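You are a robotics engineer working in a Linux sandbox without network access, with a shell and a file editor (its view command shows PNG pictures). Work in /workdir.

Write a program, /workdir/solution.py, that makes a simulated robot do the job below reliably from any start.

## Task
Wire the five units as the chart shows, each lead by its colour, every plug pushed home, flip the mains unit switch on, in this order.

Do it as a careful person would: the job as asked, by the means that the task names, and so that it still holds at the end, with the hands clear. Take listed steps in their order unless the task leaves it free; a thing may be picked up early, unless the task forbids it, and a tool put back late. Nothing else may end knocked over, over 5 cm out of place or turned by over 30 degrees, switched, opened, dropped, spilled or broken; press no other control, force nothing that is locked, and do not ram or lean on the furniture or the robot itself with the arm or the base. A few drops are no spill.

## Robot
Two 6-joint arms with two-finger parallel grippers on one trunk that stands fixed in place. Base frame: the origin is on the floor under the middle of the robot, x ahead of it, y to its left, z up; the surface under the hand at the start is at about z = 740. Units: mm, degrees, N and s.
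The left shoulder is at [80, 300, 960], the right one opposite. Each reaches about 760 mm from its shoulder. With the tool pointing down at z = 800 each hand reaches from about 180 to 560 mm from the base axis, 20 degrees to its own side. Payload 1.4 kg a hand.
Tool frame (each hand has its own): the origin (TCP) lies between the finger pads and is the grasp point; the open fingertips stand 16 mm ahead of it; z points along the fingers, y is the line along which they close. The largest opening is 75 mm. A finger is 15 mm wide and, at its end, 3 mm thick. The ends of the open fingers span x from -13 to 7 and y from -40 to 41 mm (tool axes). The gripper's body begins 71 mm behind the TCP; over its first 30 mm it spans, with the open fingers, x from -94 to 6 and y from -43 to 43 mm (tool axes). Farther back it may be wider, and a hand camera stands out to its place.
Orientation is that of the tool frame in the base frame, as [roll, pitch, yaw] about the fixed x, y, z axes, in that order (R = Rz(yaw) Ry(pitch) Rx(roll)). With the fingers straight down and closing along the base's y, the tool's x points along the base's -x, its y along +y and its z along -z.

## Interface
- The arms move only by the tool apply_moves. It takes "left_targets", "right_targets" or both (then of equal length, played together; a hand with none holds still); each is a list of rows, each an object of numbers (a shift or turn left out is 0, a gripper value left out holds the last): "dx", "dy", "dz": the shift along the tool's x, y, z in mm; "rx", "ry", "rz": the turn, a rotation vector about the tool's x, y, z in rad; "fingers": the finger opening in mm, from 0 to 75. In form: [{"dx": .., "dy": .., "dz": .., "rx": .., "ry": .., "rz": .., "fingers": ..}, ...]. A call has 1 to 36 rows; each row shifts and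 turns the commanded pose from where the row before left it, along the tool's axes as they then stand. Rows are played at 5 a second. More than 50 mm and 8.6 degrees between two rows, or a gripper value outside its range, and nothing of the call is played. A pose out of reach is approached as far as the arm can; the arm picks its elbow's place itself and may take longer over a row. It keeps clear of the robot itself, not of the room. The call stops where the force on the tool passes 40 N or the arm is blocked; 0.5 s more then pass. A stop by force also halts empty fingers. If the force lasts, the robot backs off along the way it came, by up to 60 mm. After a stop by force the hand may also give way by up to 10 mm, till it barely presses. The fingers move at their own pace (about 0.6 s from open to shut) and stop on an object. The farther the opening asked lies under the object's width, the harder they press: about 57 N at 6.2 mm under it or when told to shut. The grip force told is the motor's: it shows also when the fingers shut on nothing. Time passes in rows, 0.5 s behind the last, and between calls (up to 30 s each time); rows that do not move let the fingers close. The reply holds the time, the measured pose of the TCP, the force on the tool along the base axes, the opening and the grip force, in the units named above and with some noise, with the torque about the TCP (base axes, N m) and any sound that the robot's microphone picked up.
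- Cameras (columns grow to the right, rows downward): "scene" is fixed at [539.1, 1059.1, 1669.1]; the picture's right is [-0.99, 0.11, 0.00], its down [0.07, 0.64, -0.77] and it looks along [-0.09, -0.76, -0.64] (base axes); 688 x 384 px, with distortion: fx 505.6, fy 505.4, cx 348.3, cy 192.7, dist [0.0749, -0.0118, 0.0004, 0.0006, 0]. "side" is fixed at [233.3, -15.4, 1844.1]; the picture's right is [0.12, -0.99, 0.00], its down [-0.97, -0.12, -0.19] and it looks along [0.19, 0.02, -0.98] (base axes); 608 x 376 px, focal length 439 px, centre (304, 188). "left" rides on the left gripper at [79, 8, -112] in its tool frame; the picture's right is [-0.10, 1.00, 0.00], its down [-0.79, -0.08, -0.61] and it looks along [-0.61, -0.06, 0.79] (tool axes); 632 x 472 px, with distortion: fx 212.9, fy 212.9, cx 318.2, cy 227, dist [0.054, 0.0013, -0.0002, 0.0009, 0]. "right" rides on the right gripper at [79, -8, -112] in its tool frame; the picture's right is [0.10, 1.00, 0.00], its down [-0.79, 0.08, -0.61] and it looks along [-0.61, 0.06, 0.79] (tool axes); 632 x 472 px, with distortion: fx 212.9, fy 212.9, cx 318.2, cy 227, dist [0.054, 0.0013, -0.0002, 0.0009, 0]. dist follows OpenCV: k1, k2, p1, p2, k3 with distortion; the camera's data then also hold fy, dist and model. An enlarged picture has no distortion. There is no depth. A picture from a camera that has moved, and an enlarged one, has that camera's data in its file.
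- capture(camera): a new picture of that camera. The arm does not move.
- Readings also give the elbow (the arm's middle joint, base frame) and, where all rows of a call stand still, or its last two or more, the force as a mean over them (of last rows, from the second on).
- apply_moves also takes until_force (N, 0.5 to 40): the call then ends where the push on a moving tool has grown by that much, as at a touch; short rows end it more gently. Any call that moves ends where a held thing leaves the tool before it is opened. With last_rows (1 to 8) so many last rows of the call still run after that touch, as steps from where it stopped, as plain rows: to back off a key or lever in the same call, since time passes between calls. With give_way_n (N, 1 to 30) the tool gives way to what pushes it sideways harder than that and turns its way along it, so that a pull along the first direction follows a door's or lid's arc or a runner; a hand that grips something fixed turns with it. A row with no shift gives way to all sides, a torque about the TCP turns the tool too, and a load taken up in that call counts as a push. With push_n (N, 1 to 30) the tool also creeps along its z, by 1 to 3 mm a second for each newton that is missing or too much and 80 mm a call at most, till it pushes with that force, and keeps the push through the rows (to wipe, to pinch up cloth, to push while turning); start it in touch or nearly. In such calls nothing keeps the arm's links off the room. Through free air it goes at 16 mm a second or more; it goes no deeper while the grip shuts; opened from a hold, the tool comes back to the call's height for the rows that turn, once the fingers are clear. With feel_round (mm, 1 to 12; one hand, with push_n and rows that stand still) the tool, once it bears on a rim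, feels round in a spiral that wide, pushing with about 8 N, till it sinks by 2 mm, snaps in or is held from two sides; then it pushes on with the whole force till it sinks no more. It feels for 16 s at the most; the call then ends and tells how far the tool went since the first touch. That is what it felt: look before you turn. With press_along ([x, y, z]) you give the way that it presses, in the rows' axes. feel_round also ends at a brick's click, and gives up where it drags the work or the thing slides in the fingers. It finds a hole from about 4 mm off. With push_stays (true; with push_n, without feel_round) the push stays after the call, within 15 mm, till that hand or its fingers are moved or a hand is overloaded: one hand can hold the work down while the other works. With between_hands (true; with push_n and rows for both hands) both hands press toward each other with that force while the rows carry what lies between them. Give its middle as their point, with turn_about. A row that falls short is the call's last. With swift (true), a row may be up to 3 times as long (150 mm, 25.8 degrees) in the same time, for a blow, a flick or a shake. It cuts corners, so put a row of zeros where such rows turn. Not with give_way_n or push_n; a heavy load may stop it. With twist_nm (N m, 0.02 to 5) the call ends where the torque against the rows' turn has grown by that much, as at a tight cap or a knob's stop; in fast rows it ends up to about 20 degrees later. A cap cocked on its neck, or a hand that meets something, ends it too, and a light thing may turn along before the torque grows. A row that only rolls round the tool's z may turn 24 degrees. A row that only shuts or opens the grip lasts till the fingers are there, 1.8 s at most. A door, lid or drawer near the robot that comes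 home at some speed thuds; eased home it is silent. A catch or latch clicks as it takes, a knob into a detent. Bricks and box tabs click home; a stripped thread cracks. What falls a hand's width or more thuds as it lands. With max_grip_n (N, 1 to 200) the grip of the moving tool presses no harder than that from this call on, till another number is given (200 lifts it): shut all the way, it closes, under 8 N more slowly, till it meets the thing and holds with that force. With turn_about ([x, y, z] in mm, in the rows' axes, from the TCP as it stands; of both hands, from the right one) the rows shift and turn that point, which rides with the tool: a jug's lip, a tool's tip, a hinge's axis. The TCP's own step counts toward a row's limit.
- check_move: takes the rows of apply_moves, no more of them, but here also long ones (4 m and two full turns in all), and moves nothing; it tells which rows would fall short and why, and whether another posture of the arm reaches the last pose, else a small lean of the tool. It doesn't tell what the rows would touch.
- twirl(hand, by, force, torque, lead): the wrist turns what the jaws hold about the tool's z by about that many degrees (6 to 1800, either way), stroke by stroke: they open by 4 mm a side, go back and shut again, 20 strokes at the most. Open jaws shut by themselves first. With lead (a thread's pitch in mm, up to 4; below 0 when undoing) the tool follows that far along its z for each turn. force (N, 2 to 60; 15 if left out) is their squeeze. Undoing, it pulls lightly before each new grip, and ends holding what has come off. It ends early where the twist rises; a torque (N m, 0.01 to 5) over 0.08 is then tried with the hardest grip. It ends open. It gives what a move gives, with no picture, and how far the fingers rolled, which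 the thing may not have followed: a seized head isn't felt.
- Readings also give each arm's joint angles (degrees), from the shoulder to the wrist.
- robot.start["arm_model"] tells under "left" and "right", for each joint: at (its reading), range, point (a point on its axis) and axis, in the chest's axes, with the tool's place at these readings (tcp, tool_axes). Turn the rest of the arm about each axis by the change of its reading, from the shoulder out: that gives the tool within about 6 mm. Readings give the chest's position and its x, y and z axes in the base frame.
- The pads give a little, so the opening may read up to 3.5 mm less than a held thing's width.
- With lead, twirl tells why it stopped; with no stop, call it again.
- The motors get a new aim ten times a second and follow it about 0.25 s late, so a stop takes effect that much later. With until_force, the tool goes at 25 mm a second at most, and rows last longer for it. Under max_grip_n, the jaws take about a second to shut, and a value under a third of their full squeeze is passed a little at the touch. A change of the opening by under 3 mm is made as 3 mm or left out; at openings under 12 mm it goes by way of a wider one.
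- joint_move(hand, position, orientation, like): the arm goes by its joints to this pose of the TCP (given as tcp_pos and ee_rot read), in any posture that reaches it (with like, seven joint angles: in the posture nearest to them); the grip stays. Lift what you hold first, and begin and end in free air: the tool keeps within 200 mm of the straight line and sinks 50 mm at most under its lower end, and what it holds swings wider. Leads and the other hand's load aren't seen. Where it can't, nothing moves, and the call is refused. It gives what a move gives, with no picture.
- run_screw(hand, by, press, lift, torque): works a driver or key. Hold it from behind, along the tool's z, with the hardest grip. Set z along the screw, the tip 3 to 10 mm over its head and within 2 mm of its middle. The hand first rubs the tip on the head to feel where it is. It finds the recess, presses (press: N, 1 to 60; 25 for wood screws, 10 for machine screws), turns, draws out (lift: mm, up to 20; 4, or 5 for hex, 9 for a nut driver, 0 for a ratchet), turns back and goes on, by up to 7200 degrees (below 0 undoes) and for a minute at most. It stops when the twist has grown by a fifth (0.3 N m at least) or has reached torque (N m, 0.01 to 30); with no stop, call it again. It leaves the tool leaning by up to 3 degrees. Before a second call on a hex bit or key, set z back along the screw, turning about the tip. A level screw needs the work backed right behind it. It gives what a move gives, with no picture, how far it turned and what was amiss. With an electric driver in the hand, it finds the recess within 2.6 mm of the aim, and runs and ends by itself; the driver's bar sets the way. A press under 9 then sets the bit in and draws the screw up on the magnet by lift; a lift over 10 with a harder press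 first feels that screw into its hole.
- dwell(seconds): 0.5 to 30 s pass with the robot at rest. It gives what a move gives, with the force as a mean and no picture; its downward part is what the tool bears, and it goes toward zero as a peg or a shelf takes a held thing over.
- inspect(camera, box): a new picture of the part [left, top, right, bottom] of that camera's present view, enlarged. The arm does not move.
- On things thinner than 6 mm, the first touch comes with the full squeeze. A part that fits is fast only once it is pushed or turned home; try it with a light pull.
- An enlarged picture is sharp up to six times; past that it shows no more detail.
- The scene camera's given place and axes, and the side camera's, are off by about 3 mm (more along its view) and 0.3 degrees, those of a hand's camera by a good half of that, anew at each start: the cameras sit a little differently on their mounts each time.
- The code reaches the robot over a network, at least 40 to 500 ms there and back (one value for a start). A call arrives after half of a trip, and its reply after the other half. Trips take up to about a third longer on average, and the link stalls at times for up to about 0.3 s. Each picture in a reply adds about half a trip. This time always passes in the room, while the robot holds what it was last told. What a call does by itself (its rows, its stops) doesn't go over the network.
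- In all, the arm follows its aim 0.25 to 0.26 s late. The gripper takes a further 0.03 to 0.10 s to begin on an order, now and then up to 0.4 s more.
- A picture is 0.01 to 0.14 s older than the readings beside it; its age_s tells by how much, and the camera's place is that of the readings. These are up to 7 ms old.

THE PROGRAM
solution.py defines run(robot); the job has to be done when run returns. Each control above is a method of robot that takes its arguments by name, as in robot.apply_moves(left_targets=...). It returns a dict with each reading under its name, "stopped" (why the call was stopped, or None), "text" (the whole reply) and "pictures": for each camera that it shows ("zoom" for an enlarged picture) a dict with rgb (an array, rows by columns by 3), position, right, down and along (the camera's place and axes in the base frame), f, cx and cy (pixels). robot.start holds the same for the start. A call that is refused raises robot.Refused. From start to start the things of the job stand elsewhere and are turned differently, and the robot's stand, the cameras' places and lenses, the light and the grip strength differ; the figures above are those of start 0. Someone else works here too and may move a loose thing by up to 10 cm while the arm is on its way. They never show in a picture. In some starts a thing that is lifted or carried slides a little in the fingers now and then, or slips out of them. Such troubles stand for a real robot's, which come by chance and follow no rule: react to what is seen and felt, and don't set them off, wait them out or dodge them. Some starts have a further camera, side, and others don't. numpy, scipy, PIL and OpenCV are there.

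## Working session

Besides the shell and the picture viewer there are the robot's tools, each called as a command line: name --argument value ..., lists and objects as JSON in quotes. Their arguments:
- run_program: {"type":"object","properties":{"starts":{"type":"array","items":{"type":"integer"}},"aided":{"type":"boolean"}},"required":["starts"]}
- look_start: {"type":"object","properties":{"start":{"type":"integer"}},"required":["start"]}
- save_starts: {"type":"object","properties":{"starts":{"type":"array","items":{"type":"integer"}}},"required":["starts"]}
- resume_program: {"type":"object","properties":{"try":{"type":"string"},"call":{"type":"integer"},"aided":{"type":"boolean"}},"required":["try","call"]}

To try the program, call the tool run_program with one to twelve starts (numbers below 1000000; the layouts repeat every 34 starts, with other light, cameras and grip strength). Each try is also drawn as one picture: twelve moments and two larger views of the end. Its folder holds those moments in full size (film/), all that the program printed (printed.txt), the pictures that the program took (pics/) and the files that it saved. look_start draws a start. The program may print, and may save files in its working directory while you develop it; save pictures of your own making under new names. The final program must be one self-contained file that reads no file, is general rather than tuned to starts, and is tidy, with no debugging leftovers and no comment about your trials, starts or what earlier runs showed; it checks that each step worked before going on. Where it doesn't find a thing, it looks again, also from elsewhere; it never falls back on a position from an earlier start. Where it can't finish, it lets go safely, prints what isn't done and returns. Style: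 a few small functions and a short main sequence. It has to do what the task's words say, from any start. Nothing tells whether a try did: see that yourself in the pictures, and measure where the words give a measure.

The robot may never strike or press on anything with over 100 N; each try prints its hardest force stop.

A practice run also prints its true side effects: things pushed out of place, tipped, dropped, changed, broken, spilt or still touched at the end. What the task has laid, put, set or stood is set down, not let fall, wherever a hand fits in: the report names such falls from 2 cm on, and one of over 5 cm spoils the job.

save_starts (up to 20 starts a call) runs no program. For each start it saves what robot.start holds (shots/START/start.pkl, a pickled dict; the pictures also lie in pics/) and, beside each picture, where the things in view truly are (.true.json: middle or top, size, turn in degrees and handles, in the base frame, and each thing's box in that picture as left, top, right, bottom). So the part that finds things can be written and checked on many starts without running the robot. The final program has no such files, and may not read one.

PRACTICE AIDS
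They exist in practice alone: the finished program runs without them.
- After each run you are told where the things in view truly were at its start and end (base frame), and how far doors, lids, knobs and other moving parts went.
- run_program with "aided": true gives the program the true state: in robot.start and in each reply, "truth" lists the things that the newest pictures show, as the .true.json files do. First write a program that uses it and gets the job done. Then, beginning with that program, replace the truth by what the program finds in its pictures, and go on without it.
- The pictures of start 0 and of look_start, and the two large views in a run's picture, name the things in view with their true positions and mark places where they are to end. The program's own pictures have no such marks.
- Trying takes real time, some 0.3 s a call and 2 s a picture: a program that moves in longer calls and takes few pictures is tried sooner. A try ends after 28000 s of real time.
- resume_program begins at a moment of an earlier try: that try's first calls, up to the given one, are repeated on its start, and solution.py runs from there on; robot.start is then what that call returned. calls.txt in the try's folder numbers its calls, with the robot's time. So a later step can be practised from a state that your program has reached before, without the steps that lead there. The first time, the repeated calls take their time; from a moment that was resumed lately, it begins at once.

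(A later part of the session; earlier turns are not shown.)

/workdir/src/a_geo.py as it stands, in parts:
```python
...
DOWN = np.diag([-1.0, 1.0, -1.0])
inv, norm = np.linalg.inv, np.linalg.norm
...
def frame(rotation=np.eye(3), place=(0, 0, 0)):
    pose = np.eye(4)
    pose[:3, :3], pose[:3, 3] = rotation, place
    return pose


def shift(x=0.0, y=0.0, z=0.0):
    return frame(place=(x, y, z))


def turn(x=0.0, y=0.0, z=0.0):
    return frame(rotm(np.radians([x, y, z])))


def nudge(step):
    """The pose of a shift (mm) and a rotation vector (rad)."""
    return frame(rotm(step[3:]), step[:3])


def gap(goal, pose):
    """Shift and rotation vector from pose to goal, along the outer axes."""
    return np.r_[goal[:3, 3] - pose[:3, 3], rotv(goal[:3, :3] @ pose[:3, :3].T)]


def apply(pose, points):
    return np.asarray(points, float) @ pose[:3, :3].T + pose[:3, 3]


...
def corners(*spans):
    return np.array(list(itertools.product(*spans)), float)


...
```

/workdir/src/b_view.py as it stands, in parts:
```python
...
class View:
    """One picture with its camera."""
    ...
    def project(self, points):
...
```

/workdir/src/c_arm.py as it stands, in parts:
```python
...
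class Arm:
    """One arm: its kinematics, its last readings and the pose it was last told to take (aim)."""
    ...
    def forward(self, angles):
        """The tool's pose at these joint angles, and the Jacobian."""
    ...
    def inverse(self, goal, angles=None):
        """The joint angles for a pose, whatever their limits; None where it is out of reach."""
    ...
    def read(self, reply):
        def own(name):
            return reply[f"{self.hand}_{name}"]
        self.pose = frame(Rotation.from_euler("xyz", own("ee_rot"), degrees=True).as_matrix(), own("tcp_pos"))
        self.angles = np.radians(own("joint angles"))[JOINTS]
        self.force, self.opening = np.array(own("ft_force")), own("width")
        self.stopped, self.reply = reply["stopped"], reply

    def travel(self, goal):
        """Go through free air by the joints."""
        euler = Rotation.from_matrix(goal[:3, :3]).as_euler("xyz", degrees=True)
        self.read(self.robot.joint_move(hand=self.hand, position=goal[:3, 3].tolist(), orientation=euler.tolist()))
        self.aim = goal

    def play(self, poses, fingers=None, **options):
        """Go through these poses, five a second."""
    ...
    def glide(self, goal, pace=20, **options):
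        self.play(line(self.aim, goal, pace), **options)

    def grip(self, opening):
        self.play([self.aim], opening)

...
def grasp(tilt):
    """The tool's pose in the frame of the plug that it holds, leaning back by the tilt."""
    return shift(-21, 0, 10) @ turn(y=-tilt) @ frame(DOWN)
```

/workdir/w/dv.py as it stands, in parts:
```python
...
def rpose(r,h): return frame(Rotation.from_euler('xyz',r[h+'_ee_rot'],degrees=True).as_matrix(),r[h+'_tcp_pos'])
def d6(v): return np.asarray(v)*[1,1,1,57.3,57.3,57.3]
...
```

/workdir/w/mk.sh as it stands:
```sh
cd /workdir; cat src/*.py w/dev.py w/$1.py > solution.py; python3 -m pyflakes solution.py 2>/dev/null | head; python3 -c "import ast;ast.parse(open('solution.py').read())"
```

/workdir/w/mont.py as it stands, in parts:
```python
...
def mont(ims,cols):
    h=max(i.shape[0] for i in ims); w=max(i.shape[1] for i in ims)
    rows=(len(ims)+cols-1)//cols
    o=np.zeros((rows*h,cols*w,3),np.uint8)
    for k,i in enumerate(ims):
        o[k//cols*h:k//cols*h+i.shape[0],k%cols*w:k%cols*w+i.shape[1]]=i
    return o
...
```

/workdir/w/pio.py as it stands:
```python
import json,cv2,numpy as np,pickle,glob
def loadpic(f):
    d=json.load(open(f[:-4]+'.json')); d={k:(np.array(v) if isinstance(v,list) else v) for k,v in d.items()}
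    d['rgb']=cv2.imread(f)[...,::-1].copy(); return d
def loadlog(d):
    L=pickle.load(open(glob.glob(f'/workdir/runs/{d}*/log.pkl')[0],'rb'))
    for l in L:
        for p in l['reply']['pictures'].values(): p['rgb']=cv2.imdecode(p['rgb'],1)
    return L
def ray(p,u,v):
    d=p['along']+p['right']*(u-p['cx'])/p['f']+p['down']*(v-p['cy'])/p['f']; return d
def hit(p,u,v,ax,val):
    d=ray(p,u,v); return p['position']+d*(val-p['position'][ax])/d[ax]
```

```bash
cd /workdir && head -92 runs/009_start0/printed.txt | cut -c1-230
```

```text
4 yellow 5.7 [454.7 115.6 756.3] [179.6, 37.9, 98.0] F [-1.5  0.3  1.3] [0.0, 0.03, 0.04] 12.7  
11   tip [-30.09   1.25   3.77  -0.02  -1.69   0.85] inhand [-0.23  0.84 -1.3  -0.65 -0.7  -0.36] 0.94 0.82 [([473.0, 235.0, 782.0], -89.0, 93)]
   settle err [ 0.9  -0.28  0.47 -0.07 -0.21  0.27] bias [ 0.72 -0.23  0.38 -0.06 -0.17  0.22]
   settle err [ 1.8   0.12  1.17 -0.07 -0.11 -0.13] bias [ 2.17 -0.13  1.31 -0.11 -0.26  0.12]
16   tip [-12.73   0.18  -2.48   0.2    1.1    0.39] inhand [-1.22  1.35 -1.24 -0.6   0.19 -0.22] 0.93 0.8 [([492.0, 234.0, 777.0], -90.0, 91)]
   settle err [ 0.54 -0.32  0.71 -0.14 -0.   -0.01] bias [ 2.6  -0.39  1.88 -0.22 -0.26  0.11]
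20   tip [-7.72 -1.97 -0.22  0.2  -0.51 -0.23] inhand [-0.9   1.11 -1.13 -0.49 -0.23 -0.22] 0.86 0.76 [([496.0, 232.0, 779.0], -90.0, 92)]
21 -3 28.6 [492.9 237.  784.6] [-179.7, 36.3, 179.5] F [-0.3  0.8 -0.5] [-0.01, 0.0, 0.04] 12.7  
      [-1.72  1.39  0.19 -0.22  0.08  0.16]
22 1 30.8 [495.1 236.1 784.8] [-179.8, 36.1, 179.3] F [-2.6  0.1 -0.6] [0.03, -0.09, 0.03] 12.7  
      [ 0.45  0.47  0.32 -0.13  0.28  0.03]
23 5 33.0 [496.2 235.9 785.4] [-179.8, 35.8, 179.2] F [-3.2  0.1  0.2] [-0.01, -0.04, 0.0] 12.7  
      [ 1.49  0.22  0.77 -0.13  0.58 -0.07]
26   tip [ 1.1   0.17  0.14 -0.32  0.61 -0.03] inhand [-1.03  1.18 -1.35 -0.74  0.13 -0.29] 0.85 0.75 [([506.0, 234.0, 780.0], -90.0, 91)]
27 3 35.7 [497.2 236.  786.2] [-179.7, 36.1, 179.3] F [-1.9 -0.5 -0.9] [0.02, 0.18, -0.05] 12.7  
      [ 2.52  0.34  1.77 -0.21  0.28 -0.03]
28 6 38.0 [498.9 235.9 786.2] [-179.6, 36.6, 179.4] F [-3.2 -0.3 -1.2] [0.06, 0.22, 0.01] 12.7  
      [ 4.32  0.28  2.11 -0.29 -0.22 -0.  ]
29 10 40.6 [503.4 235.9 786.3] [-179.6, 37.5, 179.6] F [-10.3   0.4  -1.5] [0.01, 0.15, -0.01] 12.7  
      [ 8.98  0.47  2.85 -0.29 -1.12  0.19]
30 15 43.6 [507.1 235.9 787. ] [-179.6, 37.8, 179.7] F [-16.1   0.9  -2.1] [-0.03, 0.15, 0.03] 12.7  
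      [12.72  0.59  3.82 -0.28 -1.42  0.29]
31 20 46.6 [512.5 235.9 788. ] [-179.7, 38.3, 179.7] F [-23.8   1.1   0. ] [-0.05, 0.15, -0.01] 12.7  heard: snap
      [18.18  0.73  5.25 -0.2  -1.92  0.34]
32 25 49.4 [507.2 235.7 785.9] [-179.7, 36.0, 179.2] F [ 2.2 -0.9 -4.8] [0.06, 0.26, -0.01] 12.7 stopped in row 11 (left hand): the arm was blocked; the commanded pose is now the measured one stops so far: 1 | stopped in row 11 (l
      [12.51  0.17  1.65 -0.21  0.38 -0.13]
35   tip [13.49  0.28 -0.13 -0.39  1.41 -0.51] inhand [-0.64  1.05 -1.12 -0.67  0.11 -0.24] 0.81 0.8 [([517.0, 234.0, 780.0], -90.0, 91)]
36 relax 55.3 [359.5 252.2 761.9] [177.7, 8.8, 176.0] F [ 6.9 -0.2  6.8] [0.0, -0.3, 0.02] 12.7  heard: pop | stops so far: 1
39   tip [-140.59   12.43  -31.27    4.32   25.28   -1.16] inhand [-0.57  0.79 -0.46 -0.07 -2.74 -0.03] 0.47 0.79 []
40 open 57.0 [336.5 256.2 756.3] [177.2, 3.8, 176.0] F [4.4 1.5 8.1] [-0.18, -0.14, 0.05] 29.5  stops so far: 1
41 away 58.4 [308.  258.9 810.8] [176.5, -5.4, 175.7] F [ 0.2  0.9 -2.3] [0.04, -0.14, -0.03] 29.8  stops so far: 1
[([348.0, 411.0, 747.0], -36.0, 90), ([365.0, 216.0, 747.0], -133.0, 90)] [528.35 236.18 772.29]
47 green 65.4 [459.  -57.5 756.6] [-179.3, 37.8, -88.6] F [ 1.1 -0.6  1.8] [-0.07, 0.05, -0.03] 12.7  stops so far: 1
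55   tip [-29.07   0.01  -5.6    2.46   8.32  -0.41] inhand [-1.07 -1.17  0.71  1.52  7.85  0.26] 0.78 0.66 [([466.0, -154.0, 779.0], -90.0, 90)]
   settle err [ 1.49  2.09  2.84  0.14 -0.38 -0.05] bias [ 1.19  1.67  2.28  0.11 -0.3  -0.04]
   settle err [-0.81 -1.21  0.54 -0.23  0.1  -0.01] bias [ 0.54  0.71  2.71 -0.07 -0.22 -0.05]
60   tip [-9.35  1.67  4.93 -0.86 -5.57  0.36] inhand [-0.69 -0.97  0.56  0.07 -0.28  0.39] 0.86 0.82 [([485.0, -152.0, 779.0], -90.0, 99)]
   settle err [ 1.45 -0.13 -0.31  0.22 -0.25 -0.1 ] bias [ 1.7   0.61  2.47  0.11 -0.42 -0.13]
64   tip [-8.03 -0.41 -0.2   0.64  0.4  -0.52] inhand [ 0.16 -1.77  0.78  1.02 -0.39 -0.09] 0.89 0.82 [([486.0, -154.0, 778.0], -90.0, 93)]
65 feel 98.5 [ 500.5 -155.3  789.7] [-175.7, 33.1, -176.0] F [-9.1  0.1  3.9] [-0.01, -0.04, -0.13] 12.7  the right tool went since the first touch: [9.0, -0.4, 0.7] | stops so far: 1
      [21.99 -2.04 -3.98 -1.44  7.41  0.7 ]
68   tip [18.3  -0.07 -0.87 -1.8   2.57  0.92] inhand [-1.94 -1.56  2.21  0.64 -4.08  0.02] 0.88 0.82 [([514.0, -154.0, 780.0], -89.0, 90)]
69 feel 101.8 [ 504.6 -156.   789.8] [-175.1, 24.1, -175.4] F [-23.7  -1.1  10.6] [-0.04, -0.31, -0.31] 12.7  stops so far: 1
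      [ 23.04  -2.7  -11.58  -2.47  16.35   1.3 ]
72   tip [18.66  0.02 -0.64 -2.69  2.53  1.24] inhand [ -3.1   -1.9    5.12   0.75 -13.38  -0.51] 0.83 0.79 [([515.0, -154.0, 780.0], -89.0, 90)]
every row is in reach
76   tip [21.14  0.43 -1.2  -2.93  1.28  1.6 ] inhand [ -0.45  -1.79   4.68   0.44 -14.91  -0.26] 0.84 0.77 [([515.0, -154.0, 780.0], -89.0, 90)]
77 open 104.3 [ 508.7 -150.3  790.3] [-175.8, 24.8, -175.0] F [-21.9  -0.4   8.4] [-0.18, -0.81, -0.27] 29.8  stops so far: 1
78 away 105.8 [ 517.6 -153.8  830.6] [-176.0, 31.4, -176.9] F [ 1.7  5.7 -4.3] [0.02, 0.14, -0.11] 29.8  stops so far: 1
[([515.0, -154.0, 780.0], -89.0, 90), ([430.0, -329.0, 747.0], -157.0, 90)] [ 528.58 -154.7   779.33]
84 blue 113.2 [289.9 -53.  756.4] [180.0, 38.4, 98.1] F [-1.5  0.6  2.3] [0.03, -0.03, 0.07] 14.2  stops so far: 1
91   tip [-34.26  -0.87   5.06   0.73  -1.74   1.33] inhand [-5.54  1.13 -1.47  0.3  -0.02  0.41] 0.88 0.88 [([470.0, 144.0, 784.0], -89.0, 92)]
   settle err [ 3.14 -1.77  4.34 -0.3  -0.65 -0.04] bias [ 2.51 -1.41  3.47 -0.24 -0.52 -0.03]
   settle err [-2.46  0.13 -2.16  0.04  0.14 -0.01] bias [ 0.54 -1.31  1.75 -0.2  -0.41 -0.04]
96   tip [-7.05  0.92  0.61 -0.1   0.07  0.36] inhand [-5.68  1.21 -1.45  0.13 -0.19  0.53] 0.86 0.83 [([497.0, 147.0, 780.0], -90.0, 90)]
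   settle err [ 2.59  0.04  1.46  0.08 -0.18  0.14] bias [ 2.62 -1.28  2.91 -0.14 -0.55  0.07]
100   tip [-10.07  -0.21  -1.33   0.06   1.54  -0.57] inhand [-5.58  1.77 -1.43  0.3  -0.02  0.48] 0.84 0.86 [([494.0, 146.0, 778.0], -91.0, 90)]
101 -3 136.6 [495.7 145.9 786.3] [-179.0, 37.9, 179.2] F [-0.1  0.4  0.4] [0.01, 0.1, -0.02] 13.9  stops so far: 1
      [-4.13 -0.95  1.82 -0.11 -0.17 -0.11]
102 1 138.8 [500.8 148.  785.1] [-179.2, 37.5, 179.3] F [-4.1  0.2  0.6] [0.05, 0.0, 0.02] 13.9  stops so far: 1
      [0.86 1.37 0.46 0.05 0.23 0.12]
103 5 141.0 [501.9 146.6 785.3] [-179.3, 37.2, 178.8] F [-4.7  2.2 -0.4] [-0.07, -0.04, -0.01] 13.9  stops so far: 1
      [ 1.93 -0.21  0.51  0.13  0.54 -0.32]
106   tip [ 2.88  0.21 -4.92  0.47  7.02  0.41] inhand [-4.68  1.47 -5.28  0.63  7.82  0.84] 0.88 0.68 [([506.0, 146.0, 780.0], -90.0, 91)]
107 3 143.7 [503.  147.5 786. ] [-179.2, 37.5, 179.1] F [-1.7  0.7 -0.6] [-0.06, 0.18, -0.06] 13.9  stops so far: 1
      [ 3.07  0.8   1.37  0.05  0.23 -0.08]
108 6 146.0 [505.2 148.9 786.3] [-179.1, 37.9, 179.5] F [-3.1  0.1 -2.9] [0.05, 0.24, -0.04] 13.9  stops so far: 1
      [ 5.32  2.38  1.88 -0.03 -0.17  0.26]
109 10 148.6 [509.5 148.6 786.3] [-179.0, 38.8, 179.9] F [-8.1  0.1 -3.5] [0.0, 0.21, 0.02] 13.9  stops so far: 1
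      [ 9.79  2.29  2.35 -0.1  -1.07  0.59]
110 15 151.6 [515.5 148.6 787. ] [-179.1, 39.4, -180.0] F [-13.5   1.   -2.2] [0.05, 0.3, 0.04] 13.9  heard: snap | stops so far: 1
      [15.89  2.47  3.38 -0.02 -1.67  0.74]
111 20 154.7 [517.9 148.7 788.2] [-179.2, 39.0, 179.9] F [-21.9   1.7  -2.9] [0.01, 0.29, 0.08] 13.9  stops so far: 1
      [18.21  2.59  4.39  0.06 -1.27  0.71]
112 25 157.6 [512.4 148.9 785.9] [-179.5, 37.1, 179.2] F [-0.1 -1.1 -4.2] [0.06, 0.17, -0.06] 13.9 stopped in row 12 (left hand): the arm was blocked; the commanded pose is now the measured one stops so far: 2 | stopped in row 12 
      [12.36  2.53  1.13  0.29  0.63  0.21]
115   tip [14.21  0.94  2.75  0.63 -6.15  1.8 ] inhand [-3.14  1.29 -0.54  0.65 -5.89  1.99] 0.84 0.68 [([516.0, 146.0, 780.0], -90.0, 91)]
116 relax 163.3 [377.8 176.4 761.5] [175.2, 12.6, 171.3] F [ 5.8 -0.2  8.5] [-0.06, -0.42, 0.06] 13.9  heard: pop | stops so far: 2
119   tip [-127.77   27.44  -38.56    7.17   22.81   -4.7 ] inhand [-4.99  0.95 -2.09  0.49 -0.89  0.7 ] 0.53 0.92 []
120 open 165.1 [366.9 179.  759.2] [175.2, 10.2, 171.1] F [5.7 0.5 8. ] [-0.2, -0.11, 0.12] 29.8  stops so far: 2
121 away 166.5 [324.4 188.4 805.9] [173.6, -1.7, 170.0] F [ 1.2  0.1 -2.5] [0.07, -0.09, -0.03] 30.0  stops so far: 2
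[([208.0, 381.0, 747.0], -25.0, 90), ([344.0, 186.0, 748.0], -80.0, 86)] [528.26 147.8  772.96]
127 red 173.5 [410.1  30.9 757.3] [-179.5, 38.6, -114.8] F [-1.8 -0.2  2. ] [-0.06, 0.03, -0.01] 12.7  stops so far: 2
134   tip [-27.9   -2.78  -2.66   0.78   1.06  -0.39] inhand [-0.81 -1.17  0.5   0.21  0.27  0.07] 0.9 0.77 [([476.0, 13.0, 777.0], -90.0, 90)]
   settle err [ 1.96  0.03  0.2   0.   -0.25 -0.18] bias [ 1.57  0.03  0.16  0.   -0.2  -0.15]
   settle err [-0.04  0.43  0.7   0.3   0.06 -0.03] bias [ 1.53  0.37  0.72  0.24 -0.16 -0.17]
139   tip [-6.78 -0.32 -1.13 -0.59 -1.56 -0.14] inhand [ 2.6  -1.31 -0.11 -0.04 -1.38  0.02] 0.85 0.73 [([494.0, 16.0, 779.0], -90.0, 91)]
   settle err [-1.87 -1.14 -2.25 -0.19  0.05  0.11] bias [ 0.04 -0.54 -1.08  0.09 -0.12 -0.09]
143   tip [-7.32 -0.2   2.13  0.54  1.36 -0.4 ] inhand [-0.31 -1.89  0.23  0.4   0.33 -0.04] 0.81 0.78 [([496.0, 16.0, 783.0], -90.0, 89)]
   settle err [ 1.26  1.36  5.4   0.24 -0.34 -0.06] bias [ 1.04  0.55  3.24  0.29 -0.39 -0.14]
145 feel 216.0 [505.9  21.  785.6] [-175.2, 25.1, -172.0] F [-9.7  2.3 -0.5] [-0.12, -0.4, -0.12] 12.7  the right tool went since the first touch: [2.5, 0.2, -1.1] | stops so far: 2
      [  6.5    4.11 -12.91  -3.72  13.27   4.48]
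```

```bash
cd /workdir && cat > w/t.py <<'E'
from dv import *
L=loadlog('009')
class R: start=L[0]['reply']
arm=Arm(R,'left'); aim=None
for i,l in enumerate(L[1:113],1):
    a=l['args']
    if l['call']=='joint_move' and a['hand']=='left': aim=frame(Rotation.from_euler('xyz',a['orientation'],degrees=True).as_matrix(),a['position'])
    if l['call']=='apply_moves' and 'left_targets' in a:
        prev=arm.pose; arm.read(l['reply']); seq=[]
        for r in a['left_targets']:
            aim=aim@nudge(np.array([r[k] for k in('dx','dy','dz','rx','ry','rz')])); seq.append(aim)
        if i in(29,30,31,32,109,110,111,112):
            g=gap(aim,arm.pose); q=arm.inverse(aim,arm.angles)
            print(i,len(seq),l['reply']['clock'],d6(g),round(norm(g[:3]),1),np.degrees(q-arm.angles),np.degrees(arm.angles))
            if arm.stopped:
                print(l['reply']['text'].split('\n')[-3:])
                for k,p in enumerate(seq):
                    g=gap(p,prev); print('   row',k+1,round(norm(g[:3]),1),round(57.3*norm(g[3:]),1),np.degrees(arm.inverse(p,arm.angles)-arm.inverse(prev,arm.angles)))
E
python3 w/t.py
```

```text
29 10 40.6 [ 65.25  -5.08  57.51  -1.86 -16.19   1.04] 87.1 [ -0.28  -1.21  -3.38 -11.7    1.15  -0.05] [  9.4  32.1 117.1  -6.4  95.    7.2]
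30 12 43.6 [ 93.98  -5.93  92.18  -2.82 -24.39   1.59] 131.8 [ -0.48  -1.49  -5.28 -17.87   1.53  -0.15] [  9.3  32.5 116.3  -6.2  95.1   7.2]
31 12 46.6 [115.5   -5.83 130.13  -3.87 -32.38   2.18] 174.1 [ -0.76  -2.12  -6.74 -23.74   1.91  -0.14] [  9.3  33.1 115.3  -6.4  95.2   7.1]
32 12 49.4 [144.25  -4.51 174.12  -5.01 -43.13   3.46] 226.2 [ -0.97  -1.96  -8.67 -32.7    2.95   0.04] [  9.2  33.2 114.3  -3.3  94.6   6.8]
['chest axes: [[1.0, -0.0001, -0.0002], [0.0001, 1.0, -0.0001], [0.0002, 0.0001, 1.0]]', 'stops so far: 1', 'stopped in row 11 (left hand): the arm was blocked; the commanded pose is now the measured one']
   row 1 178.8 33.5 [ -0.78  -2.12  -7.   -24.34   1.89  -0.13]
   row 2 183.5 34.4 [ -0.81  -2.14  -7.25 -24.93   1.94  -0.14]
   row 3 188.2 35.3 [ -0.84  -2.14  -7.51 -25.51   1.98  -0.16]
   row 4 192.9 36.1 [ -0.87  -2.14  -7.78 -26.1    2.03  -0.17]
   row 5 197.6 37.0 [ -0.91  -2.12  -8.06 -26.69   2.07  -0.18]
   row 6 202.3 37.8 [ -0.94  -2.09  -8.36 -27.28   2.11  -0.19]
   row 7 207.0 38.7 [ -0.97  -2.04  -8.68 -27.86   2.16  -0.2 ]
   row 8 211.7 39.5 [ -1.    -1.99  -9.   -28.45   2.2   -0.21]
   row 9 216.4 40.4 [ -1.03  -1.91  -9.35 -29.03   2.25  -0.23]
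   row 10 221.2 41.2 [ -1.06  -1.83  -9.7  -29.61   2.29  -0.24]
   row 11 221.2 41.2 [ -1.06  -1.83  -9.7  -29.61   2.29  -0.24]
   row 12 221.2 41.2 [ -1.06  -1.83  -9.7  -29.61   2.29  -0.24]
109 10 148.6 [ 61.75  -9.21  57.69  -3.86 -15.41   2.37] 85.0 [ -0.75  -1.25  -3.21 -11.28   2.5   -0.18] [ 21.4  36.3 109.9  -3.4 102.2  16.8]
110 12 151.6 [ 86.94  -9.21  91.19  -5.86 -22.75   3.8 ] 126.3 [ -1.29  -1.89  -4.67 -16.77   3.53  -0.24] [ 21.2  37.  108.8  -3.6 102.4  16.6]
111 12 154.7 [113.25  -7.09 127.54  -7.85 -31.09   5.55] 170.7 [ -1.91  -1.98  -6.38 -23.68   4.87  -0.45] [ 21.   37.4 107.5  -2.2 102.2  16.5]
112 12 157.6 [139.34  -3.39 169.67 -10.18 -40.83   7.97] 219.6 [ -2.54  -2.24  -7.85 -31.93   6.74  -0.52] [ 21.   37.4 107.    0.1 101.6  16.4]
['chest axes: [[1.0, -0.0001, -0.0002], [0.0001, 1.0, 0.0], [0.0002, 0.0, 1.0]]', 'stops so far: 2', 'stopped in row 12 (left hand): the arm was blocked; the commanded pose is now the measured one']
   row 1 175.0 33.4 [ -1.98  -2.02  -6.57 -24.24   4.98  -0.46]
   row 2 179.4 34.2 [ -2.05  -2.09  -6.72 -24.84   5.11  -0.47]
   row 3 183.7 35.0 [ -2.11  -2.15  -6.88 -25.44   5.23  -0.48]
   row 4 188.1 35.9 [ -2.18  -2.19  -7.05 -26.03   5.36  -0.5 ]
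   row 5 192.4 36.7 [ -2.24  -2.22  -7.24 -26.63   5.49  -0.51]
   row 6 196.8 37.5 [ -2.3   -2.24  -7.45 -27.22   5.61  -0.53]
   row 7 201.2 38.4 [ -2.36  -2.25  -7.66 -27.82   5.74  -0.55]
   row 8 205.6 39.2 [ -2.43  -2.25  -7.89 -28.41   5.87  -0.57]
   row 9 209.9 40.0 [ -2.49  -2.24  -8.14 -28.99   5.99  -0.59]
   row 10 214.3 40.9 [ -2.55  -2.21  -8.4  -29.58   6.12  -0.61]
   row 11 214.3 40.9 [ -2.55  -2.21  -8.4  -29.58   6.12  -0.61]
   row 12 214.3 40.9 [ -2.55  -2.21  -8.4  -29.58   6.12  -0.61]
```

```bash
cd /workdir && cat > w/t.py <<'E'
from dv import *
L=loadlog('009')
class R: start=L[0]['reply']
for h in('left','right'):
  arm=Arm(R,h); aim=None
  for i,l in enumerate(L[1:],1):
    a=l['args']
    if l['call']=='joint_move' and a['hand']==h: aim=frame(Rotation.from_euler('xyz',a['orientation'],degrees=True).as_matrix(),a['position'])
    if l['call']=='apply_moves' and h+'_targets' in a:
        arm.read(l['reply'])
        for r in a[h+'_targets']:
            aim=aim@nudge(np.array([r[k] for k in('dx','dy','dz','rx','ry','rz')]))
        if l['tag'][1]=='front' or len(a[h+'_targets'])==12 and l['tag'][1]=='pick':
            g=gap(aim,arm.pose); q=arm.inverse(aim,arm.angles); q1=arm.inverse(arm.pose,arm.angles)
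            print(h,i,len(a[h+'_targets']),d6(g),np.degrees(q-q1))
T,J=arm.forward(np.radians([9.4,32.1,117.1,-6.4,95.,7.2])); print(J*np.pi/180)
E
python3 w/t.py
```

```text
left 6 12 [ 3.4   2.3   6.8  -0.09 -1.2   0.94] [-0.26 -1.09  0.16 -0.2   0.54  0.46]
left 8 12 [ 2.5  -0.4   2.6  -0.16 -0.4  -0.02] [-0.05 -0.18 -0.32  0.08 -0.11 -0.01]
left 12 14 [ 0.9  -0.28  0.47 -0.07 -0.21  0.27] [ 0.05  0.01 -0.05 -0.16  0.16  0.28]
left 13 13 [ 2.53 -0.11  1.55 -0.12 -0.29  0.09] [-0.07  0.04 -0.41  0.07 -0.05  0.06]
left 17 13 [ 2.71 -0.45  2.02 -0.25 -0.26  0.1 ] [-0.07 -0.   -0.5   0.21 -0.14  0.14]
left 88 12 [ 0.9  -0.1   1.1  -0.16 -0.1   0.08] [-0.07 -0.09 -0.13  0.08 -0.08  0.06]
left 92 15 [ 3.14 -1.77  4.34 -0.3  -0.65 -0.04] [ 0.05 -0.34 -0.35 -0.02 -0.02  0.02]
left 93 13 [ 0.05 -1.28  1.31 -0.2  -0.38 -0.04] [ 0.15 -0.27  0.3  -0.44  0.03  0.11]
left 97 13 [ 3.14 -1.27  3.2  -0.12 -0.59  0.09] [ 0.06 -0.13 -0.42 -0.03  0.18  0.06]
right 52 12 [ 0.6  0.2  2.5  0.  -0.4 -0.1] [ 0.08 -0.41  0.11 -0.05  0.24  0.05]
right 56 14 [ 1.49  2.09  2.84  0.14 -0.38 -0.05] [ 0.23 -0.25 -0.29  0.2   0.22  0.2 ]
right 57 13 [ 0.38  0.47  2.82 -0.12 -0.2  -0.05] [ 0.13 -0.43 -0.09  0.4   0.27  0.01]
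right 61 13 [ 1.99  0.58  2.41  0.15 -0.47 -0.15] [ 0.01 -0.19 -0.14 -0.13  0.14  0.1 ]
right 131 12 [-0.1   2.    1.2   0.32 -0.3  -0.15] [ 0.2  -0.1   0.01 -0.2   0.15  0.35]
right 135 14 [ 1.96  0.03  0.2   0.   -0.25 -0.18] [-0.08  0.21 -0.34 -0.06  0.2   0.01]
right 136 13 [ 1.52  0.46  0.86  0.3  -0.15 -0.18] [-0.1   0.03 -0.2  -0.08 -0.07  0.14]
right 140 13 [-0.34 -0.77 -1.53  0.06 -0.11 -0.06] [-0.03 -0.06  0.55 -0.6   0.04  0.02]
[[-1.12 -2.99 -6.84 -3.75  0.38 -0.01]
 [ 7.74 -0.49 -1.13 -0.62 -2.88  0.77]
 [ 0.   -7.47 -5.02 -1.93  0.13  0.  ]
 [ 0.   -0.   -0.   -0.   -0.01  0.01]
 [ 0.    0.02  0.02  0.02 -0.    0.  ]
 [ 0.02  0.   -0.    0.   -0.01 -0.01]]
```

```bash
cd /workdir && cat > w/e6.py <<'E'
def main(robot):
    rng=np.random.default_rng(0)
    h='left'; arm=Arm(robot,h); T=shift(430,200,830)@grasp(38); arm.travel(T); q0=arm.inverse(T,arm.angles)
    sg=np.array([1,1,-1,1,1,1.]); 
    V=[('a',[1.2,2.2,1.8,2.2,1.8,1.8],sg,14,.25,1),('b',[1.2,2.2,1.8,2.2,1.8,1.8],sg,24,.2,1),('c',[1.2,2.2,1.8,2.2,1.8,1.8],sg*[1,1,1,-1,1,1],14,.25,1),
       ('d',[.9,1.6,1.3,1.6,1.3,1.3],sg,14,.3,1),('e',[.9,1.6,1.3,1.6,1.3,1.3],np.ones(6),14,.3,1),('f',[.8,1.5,1.1,1.3,1.1,1.1],sg,24,.3,2),('g',[1.6,3,2.4,3,2.4,2.4],sg,18,.15,1)]
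    for name,amp,s,n,end,per in V:
        E=[];C=[]
        for k in range(7):
            q=q0+rng.normal(0,.012,6); arm.glide(arm.forward(q+rng.normal(0,.012,6))[0],40)
            G=arm.forward(q)[0]
            arm.play([G]+[arm.forward(q+np.radians(amp)*s*a*(-1)**(i//per))[0] for i,a in enumerate(np.linspace(1,end,n))]+[G])
            E.append(np.degrees(q-arm.inverse(arm.pose,q))); C.append(gap(G,arm.pose)[:3])
        print(name,'mean',np.mean(E,0),'sd',np.std(E,0,ddof=1),'mm',np.mean(C,0),np.std(C,0,ddof=1))
E
sh w/mk.sh e6
```

```text
(no output)
```

run_program --starts '[0,2,3]' --aided true

```text
start 0: the program crashed; ended at 147 s after 59 calls; force stops 0; side effects: none; picture: runs/010_start0/film.png
truly, at the start (base frame, mm): yellow lead middle [439.0, 217.0, 744.0]; yellow plug middle [424.0, 330.0, 747.0], turned 8.0 degrees; yellow plug middle [454.0, 105.0, 747.0], turned -172.0 degrees; green lead middle [457.0, -172.0, 744.0]; green plug middle [455.0, -41.0, 747.0], turned 1.0 degrees; green plug middle [459.0, -303.0, 747.0], turned -179.0 degrees; white lead middle [425.0, 263.0, 743.0]; white plug middle [434.0, 397.0, 747.0], turned -4.0 degrees; white plug middle [416.0, 128.0, 747.0], turned 176.0 degrees; red lead middle [356.0, -87.0, 743.0]; red plug middle [412.0, 35.0, 747.0], turned -25.0 degrees; red plug middle [299.0, -210.0, 747.0], turned 155.0 degrees; blue lead middle [267.0, 116.0, 743.0]; blue plug middle [243.0, 293.0, 747.0], turned 8.0 degrees; blue plug middle [290.0, -60.0, 747.0], turned -172.0 degrees; mains unit switch middle [573.0, 49.0, 828.0], slid to 0.0 (shut 0.0, open 18.0)
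truly, at the end (base frame, mm): yellow lead middle [439.0, 217.0, 744.0]; yellow plug middle [424.0, 330.0, 747.0], turned 8.0 degrees; yellow plug middle [454.0, 105.0, 747.0], turned -172.0 degrees; green lead middle [457.0, -172.0, 744.0]; green plug middle [455.0, -41.0, 747.0], turned 1.0 degrees; green plug middle [459.0, -303.0, 747.0], turned -179.0 degrees; white lead middle [425.0, 263.0, 743.0]; white plug middle [434.0, 397.0, 747.0], turned -4.0 degrees; white plug middle [416.0, 128.0, 747.0], turned 176.0 degrees; red lead middle [356.0, -87.0, 743.0]; red plug middle [412.0, 35.0, 747.0], turned -25.0 degrees; red plug middle [299.0, -210.0, 747.0], turned 155.0 degrees; blue lead middle [267.0, 116.0, 743.0]; blue plug middle [243.0, 293.0, 747.0], turned 8.0 degrees; blue plug middle [290.0, -60.0, 747.0], turned -172.0 degrees; mains unit switch middle [573.0, 49.0, 828.0], slid to 0.0 (shut 0.0, open 18.0)
truly, parts that move: mains unit switch slides from 0 (shut) to 18 (open) mm: 0 at the start, 0 to 0 on the way, 0 at the end
a mean [ 0.01  0.01 -0.21  0.16  0.01  0.15] sd [0.08 0.14 0.19 0.24 0.17 0.13] mm [ 0.71 -0.45  0.71] [1.09 0.53 0.97]
b mean [-0.13 -0.08 -0.16  0.09 -0.04 -0.03] sd [0.05 0.21 0.19 0.12 0.1  0.08] mm [1.02 0.4  1.14] [0.91 0.38 1.15]
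c mean [-0.14 -0.36 -0.01  0.12 -0.27 -0.09] sd [0.19 0.24 0.08 0.37 0.22 0.15] mm [0.43 0.07 1.93] [0.94 0.78 0.97]
d mean [-0.12 -0.1  -0.04  0.   -0.17 -0.01] sd [0.09 0.17 0.08 0.14 0.05 0.09] mm [0.55 0.11 0.76] [0.75 0.38 0.92]
real 82
Traceback (most recent call last):
  File "solution.py", line 448, in run
    try: main(robot)
         ~~~~^^^^^^^
  File "solution.py", line 461, in main
    arm.play([G]+[arm.forward(q+np.radians(amp)*s*a*(-1)**(i//per))[0] for i,a in enumerate(np.linspace(1,end,n))]+[G])
    ~~~~~~~~^^^^^^^^^^^^^^^^^^^^^^^^^^^^^^^^^^^^^^^^^^^^^^^^^^^^^^^^^^^^^^^^^^^^^^^^^^^^^^^^^^^^^^^^^^^^^^^^^^^^^^^^^^^
  File "solution.py", line 391, in play
    self.read(self.robot.apply_moves(**{self.hand + "_targets": rows[first:first + 36]}, **options))
              ~~~~~~~~~~~~~~~~~~~~~~^^^^^^^^^^^^^^^^^^^^^^^^^^^^^^^^^^^^^^^^^^^^^^^^^^^^^^^^^^^^^^^
  File "solution.py", line 434, in f
    r=getattr(s.r,n)(**k); c=dict(r)
Refused: row 3 steps farther than a row can; nothing moved

start 2: the program crashed; ended at 153 s after 59 calls; force stops 0; side effects: none; picture: runs/010_start2/film.png
truly, at the start (base frame, mm): yellow lead middle [486.0, 248.0, 744.0]; yellow plug middle [479.0, 361.0, 747.0], turned 4.0 degrees; yellow plug middle [493.0, 134.0, 747.0], turned -176.0 degrees; green lead middle [457.0, -88.0, 744.0]; green plug middle [466.0, 42.0, 747.0], turned -4.0 degrees; green plug middle [448.0, -219.0, 747.0], turned 176.0 degrees; white lead middle [420.0, 115.0, 743.0]; white plug middle [423.0, 250.0, 747.0], turned -1.0 degrees; white plug middle [417.0, -19.0, 747.0], turned 179.0 degrees; red lead middle [380.0, -163.0, 743.0]; red plug middle [365.0, -29.0, 747.0], turned 6.0 degrees; red plug middle [395.0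, -296.0, 747.0], turned -174.0 degrees; blue lead middle [290.0, 99.0, 743.0]; blue plug middle [335.0, 272.0, 747.0], turned -14.0 degrees; blue plug middle [246.0, -73.0, 747.0], turned 166.0 degrees; mains unit switch middle [573.0, 49.0, 828.0], slid to 0.0 (shut 0.0, open 18.0)
truly, at the end (base frame, mm): yellow lead middle [486.0, 248.0, 744.0]; yellow plug middle [479.0, 361.0, 747.0], turned 4.0 degrees; yellow plug middle [493.0, 134.0, 747.0], turned -176.0 degrees; green lead middle [457.0, -88.0, 744.0]; green plug middle [466.0, 42.0, 747.0], turned -4.0 degrees; green plug middle [448.0, -219.0, 747.0], turned 176.0 degrees; white lead middle [420.0, 115.0, 743.0]; white plug middle [423.0, 250.0, 747.0], turned -1.0 degrees; white plug middle [417.0, -19.0, 747.0], turned 179.0 degrees; red lead middle [380.0, -163.0, 743.0]; red plug middle [365.0, -29.0, 747.0], turned 6.0 degrees; red plug middle [395.0, -296.0, 747.0], turned -174.0 degrees; blue lead middle [290.0, 99.0, 743.0]; blue plug middle [335.0, 272.0, 747.0], turned -14.0 degrees; blue plug middle [246.0, -73.0, 747.0], turned 166.0 degrees; mains unit switch middle [573.0, 49.0, 828.0], slid to 0.0 (shut 0.0, open 18.0)
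truly, parts that move: mains unit switch slides from 0 (shut) to 18 (open) mm: 0 at the start, 0 to 0 on the way, 0 at the end
a mean [-0.08 -0.15 -0.07  0.05 -0.17 -0.01] sd [0.15 0.19 0.12 0.18 0.17 0.12] mm [ 0.55 -0.19  1.1 ] [0.52 0.83 1.14]
b mean [-0.15 -0.05 -0.1  -0.14 -0.2  -0.1 ] sd [0.09 0.07 0.14 0.19 0.11 0.09] mm [1.34 0.02 1.02] [0.77 0.54 0.65]
c mean [-0.09 -0.11  0.04 -0.19 -0.13 -0.03] sd [0.12 0.23 0.21 0.14 0.17 0.22] mm [ 0.67 -0.    0.7 ] [0.81 0.69 0.7 ]
d mean [-0.08 -0.08 -0.02  0.08 -0.13  0.07] sd [0.15 0.09 0.09 0.12 0.09 0.08] mm [0.07 0.08 0.41] [0.74 1.05 0.61]
real 86
Traceback (most recent call last):
  File "solution.py", line 448, in run
    try: main(robot)
         ~~~~^^^^^^^
  File "solution.py", line 461, in main
    arm.play([G]+[arm.forward(q+np.radians(amp)*s*a*(-1)**(i//per))[0] for i,a in enumerate(np.linspace(1,end,n))]+[G])
    ~~~~~~~~^^^^^^^^^^^^^^^^^^^^^^^^^^^^^^^^^^^^^^^^^^^^^^^^^^^^^^^^^^^^^^^^^^^^^^^^^^^^^^^^^^^^^^^^^^^^^^^^^^^^^^^^^^^
  File "solution.py", line 391, in play
    self.read(self.robot.apply_moves(**{self.hand + "_targets": rows[first:first + 36]}, **options))
              ~~~~~~~~~~~~~~~~~~~~~~^^^^^^^^^^^^^^^^^^^^^^^^^^^^^^^^^^^^^^^^^^^^^^^^^^^^^^^^^^^^^^^
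  File "solution.py", line 434, in f
    r=getattr(s.r,n)(**k); c=dict(r)
Refused: row 3 steps farther than a row can; nothing moved

start 3: the program crashed; ended at 166 s after 59 calls; force stops 0; side effects: none; picture: runs/010_start3/film.png
truly, at the start (base frame, mm): yellow lead middle [460.0, 147.0, 744.0]; yellow plug middle [491.0, 257.0, 747.0], turned -15.0 degrees; yellow plug middle [430.0, 38.0, 747.0], turned 164.0 degrees; green lead middle [472.0, -107.0, 744.0]; green plug middle [479.0, 23.0, 747.0], turned -3.0 degrees; green plug middle [465.0, -238.0, 747.0], turned 177.0 degrees; white lead middle [468.0, 264.0, 744.0]; white plug middle [436.0, 395.0, 747.0], turned 14.0 degrees; white plug middle [500.0, 134.0, 747.0], turned -165.0 degrees; red lead middle [336.0, -180.0, 744.0]; red plug middle [381.0, -53.0, 747.0], turned -20.0 degrees; red plug middle [293.0, -307.0, 747.0], turned 161.0 degrees; blue lead middle [380.0, -34.0, 743.0]; blue plug middle [410.0, 142.0, 747.0], turned -10.0 degrees; blue plug middle [350.0, -209.0, 747.0], turned 170.0 degrees; mains unit switch middle [573.0, 49.0, 828.0], slid to 0.0 (shut 0.0, open 18.0)
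truly, at the end (base frame, mm): yellow lead middle [460.0, 147.0, 744.0]; yellow plug middle [491.0, 257.0, 747.0], turned -15.0 degrees; yellow plug middle [430.0, 38.0, 747.0], turned 164.0 degrees; green lead middle [472.0, -107.0, 744.0]; green plug middle [479.0, 23.0, 747.0], turned -3.0 degrees; green plug middle [465.0, -238.0, 747.0], turned 177.0 degrees; white lead middle [468.0, 264.0, 744.0]; white plug middle [436.0, 395.0, 747.0], turned 14.0 degrees; white plug middle [500.0, 134.0, 747.0], turned -165.0 degrees; red lead middle [336.0, -180.0, 744.0]; red plug middle [381.0, -53.0, 747.0], turned -20.0 degrees; red plug middle [293.0, -307.0, 747.0], turned 161.0 degrees; blue lead middle [380.0, -34.0, 743.0]; blue plug middle [410.0, 142.0, 747.0], turned -10.0 degrees; blue plug middle [350.0, -209.0, 747.0], turned 170.0 degrees; mains unit switch middle [573.0, 49.0, 828.0], slid to 0.0 (shut 0.0, open 18.0)
truly, parts that move: mains unit switch slides from 0 (shut) to 18 (open) mm: 0 at the start, 0 to 0 on the way, 0 at the end
a mean [ 0.02 -0.06 -0.2   0.02 -0.05  0.08] sd [0.07 0.03 0.08 0.12 0.14 0.07] mm [ 1.22 -0.76  1.36] [0.42 0.25 0.25]
b mean [-0.11  0.02 -0.21  0.05 -0.01 -0.06] sd [0.14 0.06 0.11 0.2  0.13 0.11] mm [1.29 0.32 0.88] [0.37 0.72 0.35]
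c mean [-0.08 -0.12  0.01 -0.13 -0.08 -0.07] sd [0.05 0.11 0.19 0.18 0.08 0.11] mm [0.7  0.1  0.89] [1.26 0.49 0.72]
d mean [-0.18 -0.24  0.07  0.07 -0.17 -0.1 ] sd [0.04 0.04 0.07 0.12 0.1  0.05] mm [-0.04  0.8   0.86] [0.48 0.38 0.34]
real 94
Traceback (most recent call last):
  File "solution.py", line 448, in run
    try: main(robot)
         ~~~~^^^^^^^
  File "solution.py", line 461, in main
    arm.play([G]+[arm.forward(q+np.radians(amp)*s*a*(-1)**(i//per))[0] for i,a in enumerate(np.linspace(1,end,n))]+[G])
    ~~~~~~~~^^^^^^^^^^^^^^^^^^^^^^^^^^^^^^^^^^^^^^^^^^^^^^^^^^^^^^^^^^^^^^^^^^^^^^^^^^^^^^^^^^^^^^^^^^^^^^^^^^^^^^^^^^^
  File "solution.py", line 391, in play
    self.read(self.robot.apply_moves(**{self.hand + "_targets": rows[first:first + 36]}, **options))
              ~~~~~~~~~~~~~~~~~~~~~~^^^^^^^^^^^^^^^^^^^^^^^^^^^^^^^^^^^^^^^^^^^^^^^^^^^^^^^^^^^^^^^
  File "solution.py", line 434, in f
    r=getattr(s.r,n)(**k); c=dict(r)
Refused: row 3 steps farther than a row can; nothing moved
```

```bash
cd /workdir && cat > w/e7.py <<'E'
def main(robot):
    arm=Arm(robot,'left'); sc=View(robot.start['pictures']['scene'])
    for k,(yaw,tilt) in enumerate(((0,-40),(0,0),(-90,40),(-90,-35),(90,50))):
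        T=shift(420,330 if k<4 else 420,880)@turn(z=yaw)@turn(y=-tilt)@frame(DOWN)
        if k==0: T=shift(420,330,900)@turn(x=-40)@frame(DOWN)
        try: arm.travel(T)
        except robot.Refused as e: print(e); continue
        arm.grip(24); u,v=sc.project(apply(arm.pose,(0,0,-80)))
        robot.inspect(camera='scene',box=[int(u-110),int(v-62),int(u+110),int(v+62)])
E
sh w/mk.sh e7
```

```text
(no output)
```

run_program --starts '[0]' --aided true

```text
start 0: the program ran to its end; ended at 12 s after 15 calls; force stops 0; side effects: none; picture: runs/011_start0/film.png
truly, at the start (base frame, mm): yellow lead middle [439.0, 217.0, 744.0]; yellow plug middle [424.0, 330.0, 747.0], turned 8.0 degrees; yellow plug middle [454.0, 105.0, 747.0], turned -172.0 degrees; green lead middle [457.0, -172.0, 744.0]; green plug middle [455.0, -41.0, 747.0], turned 1.0 degrees; green plug middle [459.0, -303.0, 747.0], turned -179.0 degrees; white lead middle [425.0, 263.0, 743.0]; white plug middle [434.0, 397.0, 747.0], turned -4.0 degrees; white plug middle [416.0, 128.0, 747.0], turned 176.0 degrees; red lead middle [356.0, -87.0, 743.0]; red plug middle [412.0, 35.0, 747.0], turned -25.0 degrees; red plug middle [299.0, -210.0, 747.0], turned 155.0 degrees; blue lead middle [267.0, 116.0, 743.0]; blue plug middle [243.0, 293.0, 747.0], turned 8.0 degrees; blue plug middle [290.0, -60.0, 747.0], turned -172.0 degrees; mains unit switch middle [573.0, 49.0, 828.0], slid to 0.0 (shut 0.0, open 18.0)
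truly, at the end (base frame, mm): yellow lead middle [439.0, 217.0, 744.0]; yellow plug middle [424.0, 330.0, 747.0], turned 8.0 degrees; yellow plug middle [454.0, 105.0, 747.0], turned -172.0 degrees; green lead middle [457.0, -172.0, 744.0]; green plug middle [455.0, -41.0, 747.0], turned 1.0 degrees; green plug middle [459.0, -303.0, 747.0], turned -179.0 degrees; white lead middle [425.0, 263.0, 743.0]; white plug middle [434.0, 397.0, 747.0], turned -4.0 degrees; white plug middle [416.0, 128.0, 747.0], turned 176.0 degrees; red lead middle [356.0, -87.0, 743.0]; red plug middle [412.0, 35.0, 747.0], turned -25.0 degrees; red plug middle [299.0, -210.0, 747.0], turned 155.0 degrees; blue lead middle [267.0, 116.0, 743.0]; blue plug middle [243.0, 293.0, 747.0], turned 8.0 degrees; blue plug middle [290.0, -60.0, 747.0], turned -172.0 degrees; mains unit switch middle [573.0, 49.0, 828.0], slid to 0.0 (shut 0.0, open 18.0)
truly, parts that move: mains unit switch slides from 0 (shut) to 18 (open) mm: 0 at the start, 0 to 0 on the way, 0 at the end
real 9
```

```bash
cd /workdir && cat > w/t.py <<'E'
from dv import *
L=loadlog('011'); ims=[]
def parts(o):
    P=[corners((-94,6),(-43,43),(-71,-100)), corners((-30,30),(-30,30),(-100,-165)), corners((58,100),(-21,21),(-100,-135))]
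    for s in(1,-1):
        for out in([(6,3,16),(-6,3,16),(6,8,-8),(-28,8,-8)],[(6,8,-8),(-28,8,-8),(6,26,-50),(-72,26,-42),(-93,26,-48),(-93,26,-71),(6,26,-71)]):
            P.append(np.array([(x,s*(o/2+y*k),z) for x,y,z in out for k in(0,1)]))
    return P
for l in L:
    r=l['reply']
    if 'left_tcp_pos' in r: T=rpose(r,'left')
    if l['call']=='inspect':
        v=View(r['pictures']['zoom']); im=(255*(v.rgb[...,::-1]/255)**.55).astype(np.uint8).copy()
        for p in parts(24): cv2.polylines(im,[cv2.convexHull(v.project(apply(T,p)).astype(np.int32))],True,(0,0,255),1)
        ims.append(im[:,100:600])
cv2.imwrite('/workdir/w/m.png',mont(ims,3))
E
python3 w/t.py
```

```text
(no output)
```

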